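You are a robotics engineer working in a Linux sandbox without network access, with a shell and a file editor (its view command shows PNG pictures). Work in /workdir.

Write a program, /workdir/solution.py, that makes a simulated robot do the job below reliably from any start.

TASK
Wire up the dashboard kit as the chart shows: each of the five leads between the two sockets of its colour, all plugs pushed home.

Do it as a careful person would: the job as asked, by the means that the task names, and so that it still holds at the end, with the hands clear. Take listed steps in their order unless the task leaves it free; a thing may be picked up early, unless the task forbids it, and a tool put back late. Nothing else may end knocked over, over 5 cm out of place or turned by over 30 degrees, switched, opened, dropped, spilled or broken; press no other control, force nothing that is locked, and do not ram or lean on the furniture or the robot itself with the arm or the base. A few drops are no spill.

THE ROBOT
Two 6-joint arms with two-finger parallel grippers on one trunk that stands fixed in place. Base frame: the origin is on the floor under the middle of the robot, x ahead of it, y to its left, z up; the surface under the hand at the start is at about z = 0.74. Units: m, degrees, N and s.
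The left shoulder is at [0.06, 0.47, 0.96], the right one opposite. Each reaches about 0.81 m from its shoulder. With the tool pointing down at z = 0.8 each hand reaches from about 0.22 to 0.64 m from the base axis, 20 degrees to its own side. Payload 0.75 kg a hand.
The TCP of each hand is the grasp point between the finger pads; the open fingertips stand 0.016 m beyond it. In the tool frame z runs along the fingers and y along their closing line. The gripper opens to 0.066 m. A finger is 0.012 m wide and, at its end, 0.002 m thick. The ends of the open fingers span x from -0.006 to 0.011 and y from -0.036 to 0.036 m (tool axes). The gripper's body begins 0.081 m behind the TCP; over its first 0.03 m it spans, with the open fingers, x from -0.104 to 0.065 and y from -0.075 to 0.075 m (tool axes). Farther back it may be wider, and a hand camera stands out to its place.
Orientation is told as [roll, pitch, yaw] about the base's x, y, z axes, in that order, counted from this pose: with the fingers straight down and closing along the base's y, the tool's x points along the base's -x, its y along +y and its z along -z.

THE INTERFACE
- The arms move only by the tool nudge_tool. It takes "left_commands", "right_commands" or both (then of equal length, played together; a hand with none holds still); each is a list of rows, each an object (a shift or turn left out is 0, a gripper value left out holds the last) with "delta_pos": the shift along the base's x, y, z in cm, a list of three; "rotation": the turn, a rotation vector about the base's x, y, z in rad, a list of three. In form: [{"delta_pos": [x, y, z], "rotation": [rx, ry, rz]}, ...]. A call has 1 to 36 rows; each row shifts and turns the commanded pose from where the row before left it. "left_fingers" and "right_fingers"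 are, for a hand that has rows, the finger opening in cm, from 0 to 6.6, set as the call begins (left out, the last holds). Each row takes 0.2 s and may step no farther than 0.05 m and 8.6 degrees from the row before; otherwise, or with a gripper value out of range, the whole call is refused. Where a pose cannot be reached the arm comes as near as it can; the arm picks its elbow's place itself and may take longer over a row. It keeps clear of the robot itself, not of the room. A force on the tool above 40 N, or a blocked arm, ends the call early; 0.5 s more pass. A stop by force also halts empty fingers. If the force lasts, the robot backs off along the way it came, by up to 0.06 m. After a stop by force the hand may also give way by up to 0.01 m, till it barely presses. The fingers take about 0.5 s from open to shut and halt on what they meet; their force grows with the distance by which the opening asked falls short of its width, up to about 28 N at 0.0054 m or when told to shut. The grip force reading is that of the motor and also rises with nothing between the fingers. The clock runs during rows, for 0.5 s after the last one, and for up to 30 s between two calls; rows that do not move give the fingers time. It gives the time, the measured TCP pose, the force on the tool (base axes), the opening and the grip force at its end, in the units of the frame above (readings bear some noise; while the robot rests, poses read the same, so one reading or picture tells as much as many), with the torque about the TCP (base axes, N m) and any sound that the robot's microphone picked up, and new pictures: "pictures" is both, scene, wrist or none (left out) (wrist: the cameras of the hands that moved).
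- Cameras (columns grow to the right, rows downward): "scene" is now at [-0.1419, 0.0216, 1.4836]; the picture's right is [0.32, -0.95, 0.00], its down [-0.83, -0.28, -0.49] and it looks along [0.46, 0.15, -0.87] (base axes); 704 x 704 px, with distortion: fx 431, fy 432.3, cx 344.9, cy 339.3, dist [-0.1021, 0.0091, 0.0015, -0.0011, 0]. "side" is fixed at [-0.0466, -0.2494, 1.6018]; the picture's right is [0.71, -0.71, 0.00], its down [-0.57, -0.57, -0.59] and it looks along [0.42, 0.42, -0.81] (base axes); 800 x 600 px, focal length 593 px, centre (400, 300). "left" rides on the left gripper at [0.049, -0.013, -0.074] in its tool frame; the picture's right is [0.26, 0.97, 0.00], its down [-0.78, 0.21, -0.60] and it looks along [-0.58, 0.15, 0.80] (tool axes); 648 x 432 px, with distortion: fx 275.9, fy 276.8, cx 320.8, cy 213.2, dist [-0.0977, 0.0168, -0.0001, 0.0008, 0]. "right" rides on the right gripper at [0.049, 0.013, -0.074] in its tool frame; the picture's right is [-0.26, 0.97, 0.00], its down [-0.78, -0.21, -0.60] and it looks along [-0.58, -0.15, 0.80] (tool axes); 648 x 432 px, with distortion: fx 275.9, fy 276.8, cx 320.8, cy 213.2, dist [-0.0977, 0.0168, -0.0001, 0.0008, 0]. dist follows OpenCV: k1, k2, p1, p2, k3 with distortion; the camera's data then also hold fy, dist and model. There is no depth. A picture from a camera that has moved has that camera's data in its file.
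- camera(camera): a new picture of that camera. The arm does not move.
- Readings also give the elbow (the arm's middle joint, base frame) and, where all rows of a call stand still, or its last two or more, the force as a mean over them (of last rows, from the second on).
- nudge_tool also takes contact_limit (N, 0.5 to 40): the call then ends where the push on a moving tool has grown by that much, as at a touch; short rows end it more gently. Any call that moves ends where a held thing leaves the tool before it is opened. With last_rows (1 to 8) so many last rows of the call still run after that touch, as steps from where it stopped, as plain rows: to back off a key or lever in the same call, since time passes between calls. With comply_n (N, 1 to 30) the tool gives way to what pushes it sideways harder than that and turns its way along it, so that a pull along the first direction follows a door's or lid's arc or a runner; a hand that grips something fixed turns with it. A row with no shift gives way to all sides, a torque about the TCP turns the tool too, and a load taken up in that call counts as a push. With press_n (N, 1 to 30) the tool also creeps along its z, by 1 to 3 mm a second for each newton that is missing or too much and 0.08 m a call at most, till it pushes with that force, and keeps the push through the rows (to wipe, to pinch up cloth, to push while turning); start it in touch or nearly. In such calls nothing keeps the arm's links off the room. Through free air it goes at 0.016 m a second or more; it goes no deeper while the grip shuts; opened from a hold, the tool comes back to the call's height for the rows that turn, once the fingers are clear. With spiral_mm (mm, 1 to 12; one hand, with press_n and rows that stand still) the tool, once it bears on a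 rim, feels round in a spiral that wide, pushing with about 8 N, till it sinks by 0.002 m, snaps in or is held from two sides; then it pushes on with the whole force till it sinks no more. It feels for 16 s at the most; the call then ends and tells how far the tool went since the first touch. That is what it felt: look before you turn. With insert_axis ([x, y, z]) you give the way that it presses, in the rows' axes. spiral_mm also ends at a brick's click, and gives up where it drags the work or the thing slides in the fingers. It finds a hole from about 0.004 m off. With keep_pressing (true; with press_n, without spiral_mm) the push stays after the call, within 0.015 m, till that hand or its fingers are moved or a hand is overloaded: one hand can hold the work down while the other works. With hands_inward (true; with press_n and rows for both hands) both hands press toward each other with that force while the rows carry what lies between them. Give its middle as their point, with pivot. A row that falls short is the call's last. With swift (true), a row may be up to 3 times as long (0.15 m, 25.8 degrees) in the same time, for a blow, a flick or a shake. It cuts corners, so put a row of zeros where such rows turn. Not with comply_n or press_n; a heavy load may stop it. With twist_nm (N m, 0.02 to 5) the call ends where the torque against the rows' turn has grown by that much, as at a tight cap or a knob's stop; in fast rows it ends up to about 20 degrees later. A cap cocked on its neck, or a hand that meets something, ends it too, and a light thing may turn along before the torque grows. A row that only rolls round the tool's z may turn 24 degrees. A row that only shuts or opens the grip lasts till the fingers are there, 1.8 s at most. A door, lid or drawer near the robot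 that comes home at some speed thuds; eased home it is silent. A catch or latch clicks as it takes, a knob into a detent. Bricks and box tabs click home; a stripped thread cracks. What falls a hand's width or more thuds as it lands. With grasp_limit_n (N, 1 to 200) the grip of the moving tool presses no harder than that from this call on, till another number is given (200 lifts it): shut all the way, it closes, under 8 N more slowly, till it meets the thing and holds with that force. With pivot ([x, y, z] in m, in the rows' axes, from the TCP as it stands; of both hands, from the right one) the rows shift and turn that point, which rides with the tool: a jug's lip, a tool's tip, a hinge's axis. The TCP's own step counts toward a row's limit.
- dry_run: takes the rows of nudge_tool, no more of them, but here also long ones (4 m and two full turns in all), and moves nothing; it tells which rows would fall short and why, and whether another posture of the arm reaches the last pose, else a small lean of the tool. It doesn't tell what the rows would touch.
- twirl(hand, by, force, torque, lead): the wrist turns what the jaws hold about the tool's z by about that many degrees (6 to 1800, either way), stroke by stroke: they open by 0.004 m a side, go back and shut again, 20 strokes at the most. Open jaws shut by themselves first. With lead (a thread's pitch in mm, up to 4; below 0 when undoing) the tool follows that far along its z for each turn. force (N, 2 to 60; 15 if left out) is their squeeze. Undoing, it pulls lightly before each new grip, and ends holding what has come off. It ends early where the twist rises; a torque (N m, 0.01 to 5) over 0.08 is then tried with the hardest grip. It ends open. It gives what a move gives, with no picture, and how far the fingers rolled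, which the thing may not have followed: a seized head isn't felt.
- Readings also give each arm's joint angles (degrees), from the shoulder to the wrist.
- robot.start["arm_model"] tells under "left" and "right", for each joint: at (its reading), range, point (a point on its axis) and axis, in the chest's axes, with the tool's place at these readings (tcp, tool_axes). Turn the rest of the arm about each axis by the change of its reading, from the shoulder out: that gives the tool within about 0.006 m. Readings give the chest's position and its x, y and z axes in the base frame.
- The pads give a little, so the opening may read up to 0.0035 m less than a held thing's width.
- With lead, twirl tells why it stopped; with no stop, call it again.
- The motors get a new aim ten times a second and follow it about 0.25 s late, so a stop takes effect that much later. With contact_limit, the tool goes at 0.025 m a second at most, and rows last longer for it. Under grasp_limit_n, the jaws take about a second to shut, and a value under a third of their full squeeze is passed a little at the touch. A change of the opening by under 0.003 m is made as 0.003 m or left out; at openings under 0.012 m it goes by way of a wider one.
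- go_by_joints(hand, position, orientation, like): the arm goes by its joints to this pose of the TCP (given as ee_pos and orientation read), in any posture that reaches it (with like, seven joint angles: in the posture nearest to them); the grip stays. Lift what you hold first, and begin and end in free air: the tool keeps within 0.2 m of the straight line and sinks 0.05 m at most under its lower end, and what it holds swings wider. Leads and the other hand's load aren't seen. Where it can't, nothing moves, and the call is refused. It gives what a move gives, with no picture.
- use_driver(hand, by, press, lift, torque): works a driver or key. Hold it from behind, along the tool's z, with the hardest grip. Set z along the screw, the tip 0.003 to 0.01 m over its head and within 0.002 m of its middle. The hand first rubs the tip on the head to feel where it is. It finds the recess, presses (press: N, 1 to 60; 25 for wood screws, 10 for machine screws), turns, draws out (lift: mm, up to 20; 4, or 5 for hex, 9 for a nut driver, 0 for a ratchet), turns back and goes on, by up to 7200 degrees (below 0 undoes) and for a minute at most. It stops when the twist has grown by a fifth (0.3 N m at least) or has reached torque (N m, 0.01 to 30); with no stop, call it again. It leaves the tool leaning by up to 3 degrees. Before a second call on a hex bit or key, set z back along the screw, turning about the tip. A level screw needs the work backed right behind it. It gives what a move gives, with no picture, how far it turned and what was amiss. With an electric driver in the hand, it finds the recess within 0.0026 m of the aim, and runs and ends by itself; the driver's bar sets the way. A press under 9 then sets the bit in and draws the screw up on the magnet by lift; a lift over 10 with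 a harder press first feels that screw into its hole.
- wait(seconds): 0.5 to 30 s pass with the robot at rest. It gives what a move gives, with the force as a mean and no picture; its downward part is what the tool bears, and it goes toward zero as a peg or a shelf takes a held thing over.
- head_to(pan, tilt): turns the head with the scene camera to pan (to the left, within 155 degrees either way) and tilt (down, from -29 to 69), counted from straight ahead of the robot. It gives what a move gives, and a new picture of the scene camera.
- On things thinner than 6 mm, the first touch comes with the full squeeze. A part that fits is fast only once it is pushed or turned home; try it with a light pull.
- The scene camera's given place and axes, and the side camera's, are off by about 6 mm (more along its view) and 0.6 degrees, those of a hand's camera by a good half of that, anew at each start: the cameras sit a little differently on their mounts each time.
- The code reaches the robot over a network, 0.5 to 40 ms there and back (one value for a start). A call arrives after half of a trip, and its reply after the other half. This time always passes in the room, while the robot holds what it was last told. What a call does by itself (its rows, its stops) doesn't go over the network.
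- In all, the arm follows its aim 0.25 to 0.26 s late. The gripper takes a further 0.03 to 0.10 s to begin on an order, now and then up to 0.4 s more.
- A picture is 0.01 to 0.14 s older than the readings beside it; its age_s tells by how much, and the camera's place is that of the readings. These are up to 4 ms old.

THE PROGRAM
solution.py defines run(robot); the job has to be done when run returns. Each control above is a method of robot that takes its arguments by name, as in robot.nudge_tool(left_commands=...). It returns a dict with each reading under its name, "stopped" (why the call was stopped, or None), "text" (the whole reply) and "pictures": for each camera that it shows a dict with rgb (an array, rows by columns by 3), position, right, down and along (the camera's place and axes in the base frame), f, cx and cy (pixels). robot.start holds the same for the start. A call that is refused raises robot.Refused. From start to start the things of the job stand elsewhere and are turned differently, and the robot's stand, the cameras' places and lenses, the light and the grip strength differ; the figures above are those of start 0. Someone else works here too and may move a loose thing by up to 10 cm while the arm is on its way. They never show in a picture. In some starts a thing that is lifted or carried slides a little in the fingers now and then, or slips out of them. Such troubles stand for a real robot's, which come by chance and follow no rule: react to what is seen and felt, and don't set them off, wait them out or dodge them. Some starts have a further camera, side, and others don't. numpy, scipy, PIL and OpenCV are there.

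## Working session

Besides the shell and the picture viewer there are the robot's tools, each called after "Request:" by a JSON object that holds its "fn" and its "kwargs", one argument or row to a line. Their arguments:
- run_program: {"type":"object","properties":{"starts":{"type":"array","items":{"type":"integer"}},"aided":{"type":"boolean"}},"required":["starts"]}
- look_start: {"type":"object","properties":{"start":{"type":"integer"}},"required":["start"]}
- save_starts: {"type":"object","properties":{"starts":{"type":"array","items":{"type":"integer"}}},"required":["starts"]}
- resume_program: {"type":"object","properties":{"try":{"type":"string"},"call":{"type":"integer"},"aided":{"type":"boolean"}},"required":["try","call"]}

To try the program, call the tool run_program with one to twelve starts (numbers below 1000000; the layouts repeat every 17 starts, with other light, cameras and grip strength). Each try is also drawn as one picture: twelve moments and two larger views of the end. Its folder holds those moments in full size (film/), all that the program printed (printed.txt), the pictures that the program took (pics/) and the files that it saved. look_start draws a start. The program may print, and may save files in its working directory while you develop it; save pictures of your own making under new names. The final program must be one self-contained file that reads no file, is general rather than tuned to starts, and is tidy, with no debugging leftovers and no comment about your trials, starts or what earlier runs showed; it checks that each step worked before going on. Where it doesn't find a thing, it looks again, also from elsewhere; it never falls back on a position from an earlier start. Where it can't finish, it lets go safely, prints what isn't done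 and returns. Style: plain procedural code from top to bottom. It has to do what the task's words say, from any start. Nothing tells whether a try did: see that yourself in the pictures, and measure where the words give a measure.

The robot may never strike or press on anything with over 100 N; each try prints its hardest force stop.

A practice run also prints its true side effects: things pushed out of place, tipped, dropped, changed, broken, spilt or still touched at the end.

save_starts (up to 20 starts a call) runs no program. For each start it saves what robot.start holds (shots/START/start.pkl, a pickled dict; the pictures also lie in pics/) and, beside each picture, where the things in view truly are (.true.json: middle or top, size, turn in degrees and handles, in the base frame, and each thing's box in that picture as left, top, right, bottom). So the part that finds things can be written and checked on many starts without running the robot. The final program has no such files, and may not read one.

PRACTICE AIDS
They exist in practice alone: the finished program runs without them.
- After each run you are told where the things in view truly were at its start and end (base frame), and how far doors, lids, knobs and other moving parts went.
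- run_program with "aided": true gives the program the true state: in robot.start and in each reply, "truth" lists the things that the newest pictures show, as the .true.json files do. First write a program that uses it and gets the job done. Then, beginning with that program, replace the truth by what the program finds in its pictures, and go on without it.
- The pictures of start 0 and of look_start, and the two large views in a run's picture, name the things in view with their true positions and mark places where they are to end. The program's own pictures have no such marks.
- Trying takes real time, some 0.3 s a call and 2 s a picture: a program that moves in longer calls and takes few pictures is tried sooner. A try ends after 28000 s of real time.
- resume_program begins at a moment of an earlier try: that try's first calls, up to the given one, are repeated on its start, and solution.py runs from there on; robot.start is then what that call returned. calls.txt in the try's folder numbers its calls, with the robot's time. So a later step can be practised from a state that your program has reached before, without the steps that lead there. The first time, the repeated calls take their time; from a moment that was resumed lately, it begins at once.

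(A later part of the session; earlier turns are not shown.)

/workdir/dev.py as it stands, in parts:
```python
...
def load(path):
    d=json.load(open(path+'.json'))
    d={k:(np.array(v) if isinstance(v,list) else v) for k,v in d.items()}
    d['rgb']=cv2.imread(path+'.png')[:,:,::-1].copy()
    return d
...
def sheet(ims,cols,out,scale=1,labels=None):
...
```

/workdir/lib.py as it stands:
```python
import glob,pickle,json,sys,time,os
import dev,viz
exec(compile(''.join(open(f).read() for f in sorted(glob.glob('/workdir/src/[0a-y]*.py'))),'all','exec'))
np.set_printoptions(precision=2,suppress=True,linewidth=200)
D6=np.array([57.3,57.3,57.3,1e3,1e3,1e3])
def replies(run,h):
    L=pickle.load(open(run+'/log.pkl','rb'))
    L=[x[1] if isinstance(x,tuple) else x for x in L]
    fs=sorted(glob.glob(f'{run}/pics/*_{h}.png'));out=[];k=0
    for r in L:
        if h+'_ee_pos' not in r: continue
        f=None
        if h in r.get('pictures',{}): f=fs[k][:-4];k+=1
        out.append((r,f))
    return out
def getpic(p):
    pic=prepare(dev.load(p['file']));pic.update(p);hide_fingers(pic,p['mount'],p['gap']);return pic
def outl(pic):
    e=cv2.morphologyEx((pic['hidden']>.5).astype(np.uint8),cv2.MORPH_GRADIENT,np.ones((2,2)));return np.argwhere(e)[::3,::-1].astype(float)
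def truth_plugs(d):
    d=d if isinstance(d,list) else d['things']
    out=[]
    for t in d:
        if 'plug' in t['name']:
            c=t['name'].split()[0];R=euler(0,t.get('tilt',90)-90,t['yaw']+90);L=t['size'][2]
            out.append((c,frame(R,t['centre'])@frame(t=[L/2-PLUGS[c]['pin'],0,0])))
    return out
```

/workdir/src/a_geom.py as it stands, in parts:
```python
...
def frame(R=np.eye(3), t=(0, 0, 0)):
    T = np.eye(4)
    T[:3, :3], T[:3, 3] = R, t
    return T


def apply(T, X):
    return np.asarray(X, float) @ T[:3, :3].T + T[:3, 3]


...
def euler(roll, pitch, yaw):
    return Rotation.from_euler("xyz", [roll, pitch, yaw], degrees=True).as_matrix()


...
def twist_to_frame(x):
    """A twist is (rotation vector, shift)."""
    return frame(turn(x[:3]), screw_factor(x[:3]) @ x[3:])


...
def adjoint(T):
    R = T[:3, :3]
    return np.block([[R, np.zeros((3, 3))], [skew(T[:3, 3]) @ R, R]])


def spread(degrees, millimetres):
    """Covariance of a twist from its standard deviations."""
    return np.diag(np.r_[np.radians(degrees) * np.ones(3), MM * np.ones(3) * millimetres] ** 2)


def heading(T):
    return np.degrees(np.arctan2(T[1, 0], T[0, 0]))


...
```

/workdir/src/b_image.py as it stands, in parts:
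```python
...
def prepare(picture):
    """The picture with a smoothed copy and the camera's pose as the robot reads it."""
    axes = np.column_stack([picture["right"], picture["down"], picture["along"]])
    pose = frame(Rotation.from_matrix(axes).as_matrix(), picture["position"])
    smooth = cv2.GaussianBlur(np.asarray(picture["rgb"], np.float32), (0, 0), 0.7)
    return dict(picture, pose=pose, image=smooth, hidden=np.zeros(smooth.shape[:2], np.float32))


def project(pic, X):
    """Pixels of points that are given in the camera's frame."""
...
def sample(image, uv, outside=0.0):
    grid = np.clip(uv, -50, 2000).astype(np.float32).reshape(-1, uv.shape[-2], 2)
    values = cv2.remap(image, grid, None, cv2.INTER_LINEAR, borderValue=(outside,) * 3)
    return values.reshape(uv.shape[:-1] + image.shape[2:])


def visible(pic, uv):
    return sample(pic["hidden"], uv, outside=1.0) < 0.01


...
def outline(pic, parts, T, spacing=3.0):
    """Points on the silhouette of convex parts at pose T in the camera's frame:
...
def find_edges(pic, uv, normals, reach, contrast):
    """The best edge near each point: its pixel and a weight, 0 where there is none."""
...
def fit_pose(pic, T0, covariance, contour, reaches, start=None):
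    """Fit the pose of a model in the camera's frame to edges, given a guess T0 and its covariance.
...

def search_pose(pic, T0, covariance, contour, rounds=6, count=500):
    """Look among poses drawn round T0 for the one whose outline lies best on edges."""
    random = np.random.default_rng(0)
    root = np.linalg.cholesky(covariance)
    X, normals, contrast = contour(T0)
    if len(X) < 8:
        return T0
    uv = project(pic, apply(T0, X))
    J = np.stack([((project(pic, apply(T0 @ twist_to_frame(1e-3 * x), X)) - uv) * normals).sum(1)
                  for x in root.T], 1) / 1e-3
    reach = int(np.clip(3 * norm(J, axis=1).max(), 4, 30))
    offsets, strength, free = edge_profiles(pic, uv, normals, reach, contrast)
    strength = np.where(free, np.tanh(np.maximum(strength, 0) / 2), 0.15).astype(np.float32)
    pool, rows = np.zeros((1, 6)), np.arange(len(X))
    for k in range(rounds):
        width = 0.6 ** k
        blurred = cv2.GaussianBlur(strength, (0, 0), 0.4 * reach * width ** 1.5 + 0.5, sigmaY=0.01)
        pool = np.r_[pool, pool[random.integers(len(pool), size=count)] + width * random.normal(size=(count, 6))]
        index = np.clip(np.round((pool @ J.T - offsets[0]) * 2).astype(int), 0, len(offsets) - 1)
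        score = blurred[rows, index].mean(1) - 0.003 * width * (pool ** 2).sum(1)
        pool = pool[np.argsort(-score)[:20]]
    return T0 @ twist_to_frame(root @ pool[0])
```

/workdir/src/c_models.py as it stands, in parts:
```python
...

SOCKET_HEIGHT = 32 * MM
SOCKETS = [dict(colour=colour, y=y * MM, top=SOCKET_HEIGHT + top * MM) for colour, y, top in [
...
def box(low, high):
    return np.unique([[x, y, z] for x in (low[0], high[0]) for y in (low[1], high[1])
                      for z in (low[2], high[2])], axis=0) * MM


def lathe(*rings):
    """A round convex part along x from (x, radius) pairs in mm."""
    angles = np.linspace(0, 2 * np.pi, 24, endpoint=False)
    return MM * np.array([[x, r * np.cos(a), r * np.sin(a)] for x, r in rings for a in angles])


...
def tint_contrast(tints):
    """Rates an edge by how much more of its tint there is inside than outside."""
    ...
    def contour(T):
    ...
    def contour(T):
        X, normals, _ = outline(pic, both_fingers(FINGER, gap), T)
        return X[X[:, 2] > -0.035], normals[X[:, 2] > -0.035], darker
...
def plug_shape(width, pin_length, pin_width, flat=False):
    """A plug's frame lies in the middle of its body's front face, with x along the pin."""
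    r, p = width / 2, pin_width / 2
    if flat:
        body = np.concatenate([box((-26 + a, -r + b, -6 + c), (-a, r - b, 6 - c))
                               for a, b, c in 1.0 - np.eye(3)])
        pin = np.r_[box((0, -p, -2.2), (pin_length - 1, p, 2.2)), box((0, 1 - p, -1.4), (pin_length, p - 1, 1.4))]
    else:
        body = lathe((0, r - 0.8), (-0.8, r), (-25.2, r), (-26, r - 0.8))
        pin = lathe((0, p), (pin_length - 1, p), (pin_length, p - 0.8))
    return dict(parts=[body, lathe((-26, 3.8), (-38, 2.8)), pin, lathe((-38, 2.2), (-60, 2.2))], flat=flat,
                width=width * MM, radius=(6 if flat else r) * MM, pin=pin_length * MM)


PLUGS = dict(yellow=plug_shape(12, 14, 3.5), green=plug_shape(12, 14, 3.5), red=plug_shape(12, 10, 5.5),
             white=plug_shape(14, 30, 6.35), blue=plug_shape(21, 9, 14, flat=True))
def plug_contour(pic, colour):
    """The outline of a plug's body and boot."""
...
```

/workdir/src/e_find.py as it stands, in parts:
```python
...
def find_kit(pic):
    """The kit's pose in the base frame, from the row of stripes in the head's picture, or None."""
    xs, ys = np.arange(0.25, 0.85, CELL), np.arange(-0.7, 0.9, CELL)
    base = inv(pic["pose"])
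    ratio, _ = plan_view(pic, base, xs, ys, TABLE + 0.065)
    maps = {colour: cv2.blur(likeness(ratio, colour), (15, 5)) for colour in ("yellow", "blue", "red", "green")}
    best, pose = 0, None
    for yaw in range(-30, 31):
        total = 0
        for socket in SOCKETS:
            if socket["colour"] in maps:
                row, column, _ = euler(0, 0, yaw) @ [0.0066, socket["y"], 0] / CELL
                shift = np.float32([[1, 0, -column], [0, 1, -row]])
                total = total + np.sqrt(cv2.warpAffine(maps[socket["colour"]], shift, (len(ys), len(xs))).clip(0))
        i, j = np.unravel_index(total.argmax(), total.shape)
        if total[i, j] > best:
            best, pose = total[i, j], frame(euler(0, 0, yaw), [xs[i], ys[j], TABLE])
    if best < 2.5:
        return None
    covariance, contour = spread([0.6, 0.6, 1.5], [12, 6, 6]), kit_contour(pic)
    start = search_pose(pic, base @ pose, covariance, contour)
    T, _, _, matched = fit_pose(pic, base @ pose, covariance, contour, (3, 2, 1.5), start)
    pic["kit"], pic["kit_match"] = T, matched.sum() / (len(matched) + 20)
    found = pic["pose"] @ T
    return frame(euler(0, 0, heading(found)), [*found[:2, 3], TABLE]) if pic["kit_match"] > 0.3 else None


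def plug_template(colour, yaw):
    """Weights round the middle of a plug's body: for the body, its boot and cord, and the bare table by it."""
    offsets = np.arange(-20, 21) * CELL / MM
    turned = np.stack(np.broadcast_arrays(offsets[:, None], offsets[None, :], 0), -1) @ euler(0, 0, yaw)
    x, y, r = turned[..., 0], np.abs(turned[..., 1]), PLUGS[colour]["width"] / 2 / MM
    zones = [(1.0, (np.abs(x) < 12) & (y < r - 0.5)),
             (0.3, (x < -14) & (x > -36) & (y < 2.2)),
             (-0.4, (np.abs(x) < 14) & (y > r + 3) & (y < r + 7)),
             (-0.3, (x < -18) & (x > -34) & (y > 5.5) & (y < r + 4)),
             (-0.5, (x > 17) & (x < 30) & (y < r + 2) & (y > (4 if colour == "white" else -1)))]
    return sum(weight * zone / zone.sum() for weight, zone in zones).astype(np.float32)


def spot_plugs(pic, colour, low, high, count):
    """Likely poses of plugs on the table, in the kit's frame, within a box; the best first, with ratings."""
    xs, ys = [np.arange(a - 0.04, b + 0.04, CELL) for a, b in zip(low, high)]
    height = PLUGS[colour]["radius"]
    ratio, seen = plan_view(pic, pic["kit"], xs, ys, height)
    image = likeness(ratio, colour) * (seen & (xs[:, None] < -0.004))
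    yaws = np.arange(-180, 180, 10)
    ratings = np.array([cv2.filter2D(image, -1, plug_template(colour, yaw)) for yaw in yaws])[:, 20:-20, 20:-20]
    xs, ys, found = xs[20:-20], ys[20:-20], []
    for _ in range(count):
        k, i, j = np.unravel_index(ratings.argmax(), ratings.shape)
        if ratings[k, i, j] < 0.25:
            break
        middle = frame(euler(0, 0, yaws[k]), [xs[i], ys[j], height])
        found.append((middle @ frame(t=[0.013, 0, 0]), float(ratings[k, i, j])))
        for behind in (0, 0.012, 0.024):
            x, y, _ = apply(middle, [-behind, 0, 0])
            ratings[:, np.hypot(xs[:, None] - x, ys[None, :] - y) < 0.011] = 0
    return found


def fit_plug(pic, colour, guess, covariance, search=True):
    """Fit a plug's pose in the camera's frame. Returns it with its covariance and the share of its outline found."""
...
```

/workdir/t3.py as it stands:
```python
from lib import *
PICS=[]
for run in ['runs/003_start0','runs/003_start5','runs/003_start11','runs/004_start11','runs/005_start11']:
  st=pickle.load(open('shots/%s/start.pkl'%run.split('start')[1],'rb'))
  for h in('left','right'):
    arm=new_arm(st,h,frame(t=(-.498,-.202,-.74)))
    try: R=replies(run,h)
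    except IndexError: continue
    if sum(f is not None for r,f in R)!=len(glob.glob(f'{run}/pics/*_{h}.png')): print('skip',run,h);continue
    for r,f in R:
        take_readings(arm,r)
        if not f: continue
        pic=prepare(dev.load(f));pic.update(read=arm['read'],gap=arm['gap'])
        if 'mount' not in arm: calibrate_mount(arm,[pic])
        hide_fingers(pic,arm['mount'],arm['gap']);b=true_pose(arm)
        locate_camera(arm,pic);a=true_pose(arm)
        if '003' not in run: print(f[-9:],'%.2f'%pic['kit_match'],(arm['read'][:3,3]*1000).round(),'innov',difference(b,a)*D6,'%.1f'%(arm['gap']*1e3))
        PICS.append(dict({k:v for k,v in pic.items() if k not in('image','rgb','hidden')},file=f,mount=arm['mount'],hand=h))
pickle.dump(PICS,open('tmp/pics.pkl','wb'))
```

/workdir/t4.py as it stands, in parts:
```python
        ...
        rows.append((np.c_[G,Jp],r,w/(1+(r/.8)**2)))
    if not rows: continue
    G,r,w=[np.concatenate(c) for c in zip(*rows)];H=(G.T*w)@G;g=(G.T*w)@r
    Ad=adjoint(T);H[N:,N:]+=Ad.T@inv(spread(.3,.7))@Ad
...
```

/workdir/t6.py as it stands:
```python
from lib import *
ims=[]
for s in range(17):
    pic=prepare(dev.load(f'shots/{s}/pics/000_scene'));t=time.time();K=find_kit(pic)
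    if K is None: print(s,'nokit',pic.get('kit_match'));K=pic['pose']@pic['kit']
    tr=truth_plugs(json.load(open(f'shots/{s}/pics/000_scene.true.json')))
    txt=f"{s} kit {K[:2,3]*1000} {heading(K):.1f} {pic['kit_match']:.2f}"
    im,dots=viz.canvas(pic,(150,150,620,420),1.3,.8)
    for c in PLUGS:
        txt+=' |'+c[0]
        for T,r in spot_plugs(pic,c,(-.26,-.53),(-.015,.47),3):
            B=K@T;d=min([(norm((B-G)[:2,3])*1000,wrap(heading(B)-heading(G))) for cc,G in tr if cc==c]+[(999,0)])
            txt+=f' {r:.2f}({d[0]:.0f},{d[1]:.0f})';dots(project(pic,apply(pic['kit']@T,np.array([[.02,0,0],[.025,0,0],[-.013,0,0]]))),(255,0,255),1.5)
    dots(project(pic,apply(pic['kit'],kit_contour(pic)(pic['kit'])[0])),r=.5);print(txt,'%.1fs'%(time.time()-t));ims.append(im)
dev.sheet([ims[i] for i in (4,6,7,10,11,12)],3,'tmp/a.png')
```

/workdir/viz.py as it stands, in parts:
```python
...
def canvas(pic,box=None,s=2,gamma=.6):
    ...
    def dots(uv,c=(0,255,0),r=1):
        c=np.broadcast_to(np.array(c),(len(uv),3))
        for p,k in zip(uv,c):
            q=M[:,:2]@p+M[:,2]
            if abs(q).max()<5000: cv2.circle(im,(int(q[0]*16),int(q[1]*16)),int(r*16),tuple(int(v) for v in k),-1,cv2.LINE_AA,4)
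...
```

```bash
cd /workdir && sed -i 's/for behind in (0, 0.012, 0.024)/for behind in (-0.012, 0, 0.012, 0.024)/' src/e_find.py && python t3.py | awk '$2<0.45' | head -30; cat > t7.py <<'E'
from lib import *
P=[p for p in pickle.load(open('tmp/pics.pkl','rb')) if p['kit_match']>.45 and p['gap']>.025 and '003_s' in p['file'] and not(15<int(p['file'].split('/')[-1][:3])<44 and int(p['file'].split('/')[-1][:3])%7)]
OBS=[];ims=[]
for p in P:
    pic=getpic(p);cam=inv(pic['kit'])[:3,3];im,dots=viz.canvas(pic,(0,0,648,250),1)
    for c in PLUGS:
        for G,r in spot_plugs(pic,c,(-.2,cam[1]-.15),(-.015,cam[1]+.15),2):
            if r<.7 or norm(G[:3,3]-cam)>.25: continue
            cov=adjoint(frame(t=[-.013,0,0]))@spread([.5,.5,6],[3,2,.2])@adjoint(frame(t=[-.013,0,0])).T
            T,C,q=fit_plug(pic,c,pic['kit']@G,cov)
            T,_,X,mt=fit_pose(pic,T,spread(.001,.001),plug_contour(pic,c),(2,));dots(project(pic,apply(T,X)),viz.rg(mt),.6)
            if len(X)>40 and q>.35: OBS.append((p['file'][5:16],c,inv(pic['kit'])@T,pic,q,r))
    ims.append(im)
dev.sheet(ims[1::3][:15],3,'tmp/a.png')
for c in PLUGS:
    O=[o for o in OBS if o[1]==c];keys=[]
    names='len r br1 br2 blen z front'.split();N=7;rows=[]
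    for run,_,G,pic,q,r in O:
        k=[i for i,(a,b) in enumerate(keys) if a==run and norm(b[:2,3]-G[:2,3])<.01]
        if not k: keys.append((run,frame(euler(0,0,heading(G)),[*G[:2,3],PLUGS[c]['radius']])));k=[len(keys)-1]
        k=k[0];T=pic['kit']@G;X,n,num=outline(pic,PLUGS[c]['parts'],T,2);kp=num<2;X,n,num=X[kp],n[kp],num[kp]
        uv=project(pic,apply(T,X));e,w=find_edges(pic,uv,n,3,tint_contrast(np.tile(TINTS[c],(len(X),1))))
        T=pic['kit']@keys[k][1];uv=project(pic,apply(T,X));r_=((e-uv)*n).sum(1)
        def dv(v): return ((project(pic,apply(T,X+v*1e-5))-uv)*n).sum(1)*100
        E=np.eye(3);rad=X*[0,1,1];rad/=norm(rad,axis=1)[:,None]+1e-9;b=(num==0)[:,None];s=np.clip((-X[:,:1]-.026)/.012,0,1)
        Gm=np.zeros((len(X),N+120))
        Gm[:,0]=dv(-E[0]*np.clip(-X[:,:1]/.026,0,1));Gm[:,1]=dv(rad*b);Gm[:,2]=dv(rad*~b*(1-s));Gm[:,3]=dv(rad*~b*s);Gm[:,4]=dv(-E[0]*s);Gm[:,5]=dv(E[2]+0*X)
        Gm[:,N+3*k]=dv(E[0]+0*X);Gm[:,N+3*k+1]=dv(E[1]+0*X);Gm[:,N+3*k+2]=dv(np.cross(E[2],X)*50)
        rows.append((Gm,r_,w))
    Gm,r_,w=[np.concatenate(x) for x in zip(*rows)];x=np.zeros(N+120)
    for it in range(20):
        ww=w/(1+((r_-Gm@x)/.8)**2);A=(Gm.T*ww)@Gm+.1*np.eye(len(x));x=np.linalg.solve(A,(Gm.T*ww)@r_)
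    print(c,len(O),len(keys),'q',np.mean([o[4] for o in O]).round(2),'res',np.median(abs(r_-Gm@x)[w>.5]).round(2),' '.join(f'{n}={v:.2f}({s:.2f})' for n,v,s in zip(names[:6],x,np.sqrt(np.diag(inv(A))))))
E
python t7.py
```

```text
/007_left 0.00 [428. 514. 758.] innov [0. 0. 0. 0. 0. 0.] 20.0
/008_left 0.34 [420. 513. 798.] innov [ 0.   -0.03  0.06  0.1  -0.04 -0.01] 20.0
/036_left 0.00 [447. 102. 759.] innov [0. 0. 0. 0. 0. 0.] 10.6
051_right 0.39 [367. -47. 763.] innov [ 0.    0.04 -0.01  0.03 -0.   -0.09] 12.8
052_right 0.01 [363. -55. 792.] innov [0. 0. 0. 0. 0. 0.] 12.6
/034_left 0.28 [574. 231. 840.] innov [0. 0. 0. 0. 0. 0.] 0.0
/036_left 0.29 [574. 231. 841.] innov [0. 0. 0. 0. 0. 0.] 0.0
/037_left 0.30 [576. 231. 847.] innov [0. 0. 0. 0. 0. 0.] 30.1
/038_left 0.33 [555. 234. 878.] innov [-0.12 -0.1   0.04  0.24 -0.14  0.48] 30.1
yellow 39 9 q 0.52 res 0.36 len=1.79(0.07) r=-0.12(0.01) br1=0.28(0.04) br2=-0.18(0.04) blen=-1.28(0.10) z=-1.76(0.02)
green 34 7 q 0.47 res 0.33 len=1.77(0.08) r=-0.24(0.01) br1=0.14(0.05) br2=-0.18(0.04) blen=-1.31(0.11) z=-1.28(0.02)
red 19 9 q 0.52 res 0.26 len=1.87(0.13) r=-0.09(0.02) br1=0.34(0.07) br2=-0.14(0.06) blen=-1.18(0.18) z=-1.47(0.06)Traceback (most recent call last):
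  File "/workdir/t7.py", line 30, in <module>
    Gm,r_,w=[np.concatenate(x) for x in zip(*rows)];x=np.zeros(N+120)
    ^^^^^^^
ValueError: not enough values to unpack (expected 3, got 0)
```

View /workdir/tmp/a.png

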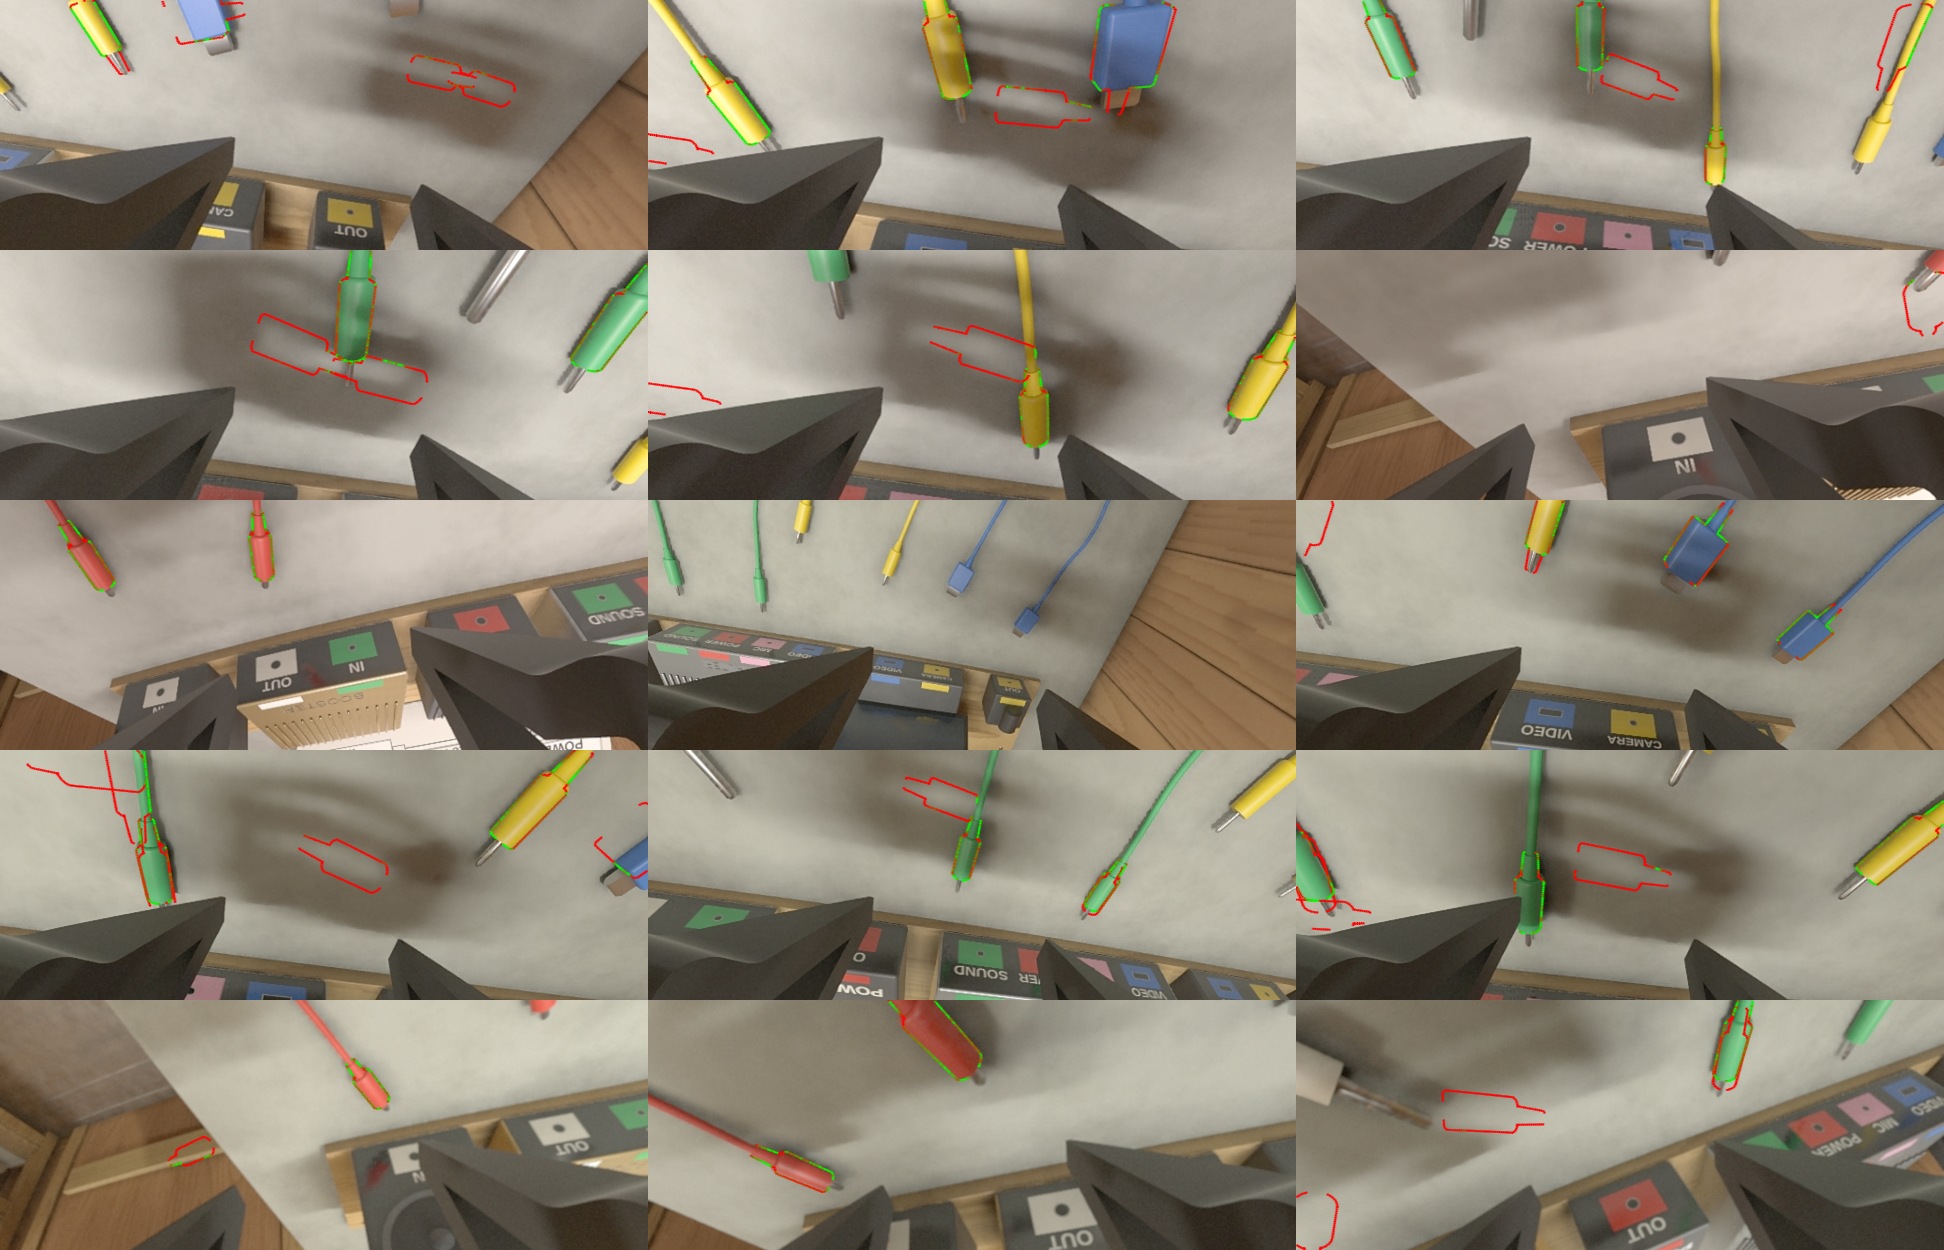

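```bash
cd /workdir && python - <<'E'
s=open('src/c_models.py').read()
s=s.replace("SOCKET_HEIGHT = 32 * MM","SOCKET_HEIGHT = 33.5 * MM").replace("box((-26 + a","box((-28 + a").replace("(-25.2, r), (-26, r - 0.8)","(-27.2, r), (-28, r - 0.8)").replace("lathe((-26, 3.8), (-38, 2.8))","lathe((-28, 4.0), (-38.3, 2.65))")
s=s.replace("lathe((-38, 2.2), (-60, 2.2))","lathe((-38, 2.1), (-60, 2.1))")
open('src/c_models.py','w').write(s)
s=open('src/e_find.py').read()
s=s.replace("t=[0.013, 0, 0]","t=[0.014, 0, 0]").replace("(np.abs(x) < 12)","(np.abs(x) < 13)").replace("(x < -14)","(x < -15)").replace("TABLE + 0.065","TABLE + 0.066")
open('src/e_find.py','w').write(s)
s=open('src/b_image.py').read()
a=s.index('def search_pose')
s=s[:a]+'''def search_pose(pic, T0, covariance, contour):
    """Look among poses drawn round T0 for the one whose outline lies best on edges."""
    random, root = np.random.default_rng(0), np.linalg.cholesky(covariance)
    X, normals, contrast = contour(T0)
    if len(X) < 8:
        return T0
    uv = project(pic, apply(T0, X))
    J = np.stack([project(pic, apply(T0 @ twist_to_frame(1e-3 * x), X)) - uv for x in root.T], 1) / 1e-3
    doubt = np.median(norm(J, axis=(1, 2)))
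    pool = np.zeros((1, 6))
    for k in range(7):
        width, count = 0.6 ** k, 1500 if k == 0 else 400
        pool = np.r_[pool, pool[random.integers(len(pool), size=count)] + width * random.normal(size=(count, 6))]
        places, across = uv[:, None] + pool @ J, np.clip(0.4 * doubt * width, 1.3, 6) * normals[:, None]
        strength = contrast(sample(pic["image"], places - across), sample(pic["image"], places + across))
        strength = np.where(visible(pic, places), np.tanh(np.maximum(strength, -0.5) / 2), 0.15)
        pool = pool[np.argsort(0.003 * width * (pool ** 2).sum(1) - strength.mean(0))[:25]]
    return T0 @ twist_to_frame(root @ pool[0])


'''
open('src/b_image.py','w').write(s)
s=open('t7.py').read()
s=s.replace("""    for c in PLUGS:
        for G,r in spot_plugs(pic,c,(-.2,cam[1]-.15),(-.015,cam[1]+.15),2):
            if r<.7 or norm(G[:3,3]-cam)>.25: continue
""","""    if 1:
        for c,G in scene(p):
            r=1;uv=project(pic,apply(pic['kit']@G,[[-.035,0,0],[0,0,0]]))
            if not visible(pic,uv).all() or norm(G[:3,3]-cam)>.3: continue
""").replace("spread([.5,.5,6],[3,2,.2])","spread([.5,.5,7],[5,5,.2])").replace("OBS=[]","""import functools
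@functools.cache
def sc(s):
    pic=prepare(dev.load(f'shots/{s}/pics/000_scene'));find_kit(pic)
    return [(c,G) for c in PLUGS for G,r in spot_plugs(pic,c,(-.26,-.53),(-.015,.47),2)]
def scene(p): return sc(p['file'].split('start')[1].split('/')[0])
OBS=[]""").replace(" and '003_s' in p['file']"," and ('003_s' in p['file'] or p['file'][-9:] in('/004_left','/005_left','/006_left','048_right','049_right','050_right','047_right','/032_left','/033_left') and '004_s' in p['file'])").replace('.026','.028').replace('/.012','/.010').replace("q>.35","q>.25")
s=s.replace("    Gm,r_,w=[np.conc","    if not rows: continue\n    Gm,r_,w=[np.conc").replace("ims[1::3][:15]","ims[2::5][:6]+ims[-6:]")
open('t7.py','w').write(s)
E
python t3.py | awk '$2<0.45' | head -30; python t6.py | cut -c1-100; python t7.py
```

```text
/007_left 0.00 [428. 514. 758.] innov [0. 0. 0. 0. 0. 0.] 20.0
/008_left 0.34 [420. 513. 798.] innov [ 0.   -0.03  0.07  0.13 -0.04  0.  ] 20.0
/036_left 0.00 [447. 102. 759.] innov [0. 0. 0. 0. 0. 0.] 10.6
051_right 0.39 [367. -47. 763.] innov [ 0.    0.04 -0.01  0.03  0.01 -0.11] 12.8
052_right 0.01 [363. -55. 792.] innov [0. 0. 0. 0. 0. 0.] 12.6
/034_left 0.28 [574. 231. 840.] innov [0. 0. 0. 0. 0. 0.] 0.0
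/036_left 0.29 [574. 231. 841.] innov [0. 0. 0. 0. 0. 0.] 0.0
/037_left 0.29 [576. 231. 847.] innov [0. 0. 0. 0. 0. 0.] 30.1
/038_left 0.33 [555. 234. 878.] innov [-0.11 -0.09  0.04  0.4  -0.21  0.4 ] 30.1
0 kit [498.43 205.94] 0.1 0.66 |y 1.30(9,-2) 1.26(8,-2) 0.61(96,-12) |g 1.35(9,1) 1.32(11,3) 0.64(56
1 kit [502.96 193.13] -0.2 0.54 |y 1.27(11,-2) 1.23(9,-1) 0.62(58,178) |g 1.33(12,-3) 1.27(12,-2) 0.
2 kit [502.29 200.3 ] 0.8 0.56 |y 1.44(5,1) 1.44(9,2) 0.68(149,-178) |g 1.45(7,2) 1.44(9,2) 0.70(55,
3 kit [497.75 204.71] -0.7 0.69 |y 1.34(10,0) 1.11(8,1) 0.65(58,-180) |g 1.37(8,5) 1.34(8,5) 0.62(61
4 kit [504.88 204.54] -0.0 0.57 |y 0.75(11,-0) 0.70(10,1) 0.51(84,-0) |g 1.17(13,7) 1.12(10,-3) 0.49
5 kit [506.76 195.94] -0.7 0.62 |y 1.22(15,5) 1.16(13,5) 0.59(181,15) |g 1.32(14,2) 1.29(13,2) 0.59(
6 kit [495.44 193.76] -0.3 0.47 |y 1.07(6,-2) 1.03(7,-2) 0.56(43,-12) |g 1.26(5,1) 1.24(6,1) 0.55(62
7 kit [484.57 210.6 ] 0.1 0.50 |y 1.08(14,-1) 0.96(15,-1) 0.58(164,-1) |g 1.29(15,0) 1.28(15,0) 0.57
8 kit [499.69 196.4 ] -0.1 0.61 |y 1.26(6,-2) 1.14(8,-1) 0.60(66,-1) |g 1.34(7,2) 1.31(7,1) 0.59(58,
9 kit [500.69 202.14] 0.1 0.65 |y 1.28(8,4) 1.06(8,4) 0.62(37,24) |g 1.37(7,0) 1.36(8,-1) 0.66(57,-1
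10 kit [483.9  193.32] 0.0 0.54 |y 1.29(9,0) 1.28(11,2) 0.62(75,-10) |g 1.35(10,3) 1.34(12,-3) 0.62(
11 kit [498.8  196.62] 0.0 0.46 |y 1.21(6,-3) 1.16(5,-3) 0.55(59,177) |g 1.24(7,-3) 1.23(6,-3) 0.55(
12 kit [490.92 203.54] -0.2 0.48 |y 1.04(7,7) 0.95(4,-3) 0.54(126,17) |g 1.21(4,-4) 1.20(3,-4) 0.53(
13 kit [503.86 203.32] 0.1 0.57 |y 1.38(12,-2) 1.37(13,2) 0.63(52,-178) |g 1.32(12,3) 1.25(9,-3) 0.6
14 kit [493.13 202.76] 0.0 0.64 |y 1.19(6,4) 1.17(5,4) 0.59(46,4) |g 1.33(4,-1) 1.30(2,-1) 0.64(65,1
15 kit [500.79 207.6 ] 0.4 0.49 |y 1.31(11,6) 1.07(11,5) 0.56(184,-174) |g 1.27(10,3) 1.23(9,-2) 0.5
16 kit [497.13 202.47] 0.1 0.53 |y 1.31(6,-1) 1.28(3,-3) 0.63(58,179) |g 1.37(4,1) 1.32(4,-1) 0.63(6
yellow 42 6 q 0.68 res 0.35 len=0.29(0.06) r=-0.12(0.01) br1=0.00(0.04) br2=-0.04(0.03) blen=-0.08(0.09) z=-0.23(0.02)
green 31 6 q 0.6 res 0.3 len=0.40(0.07) r=-0.23(0.01) br1=-0.11(0.04) br2=-0.08(0.04) blen=-0.08(0.11) z=0.28(0.02)
red 16 6 q 0.65 res 0.27 len=0.25(0.11) r=-0.17(0.02) br1=0.00(0.07) br2=-0.02(0.07) blen=-0.03(0.18) z=0.15(0.05)
white 4 2 q 0.68 res 0.13 len=0.09(0.19) r=-0.11(0.04) br1=-0.04(0.11) br2=0.07(0.08) blen=-0.36(0.22) z=2.19(0.42)
blue 23 7 q 0.55 res 0.22 len=-0.65(0.06) r=-0.33(0.02) br1=-0.17(0.05) br2=-0.01(0.05) blen=0.07(0.10) z=0.17(0.06)
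```

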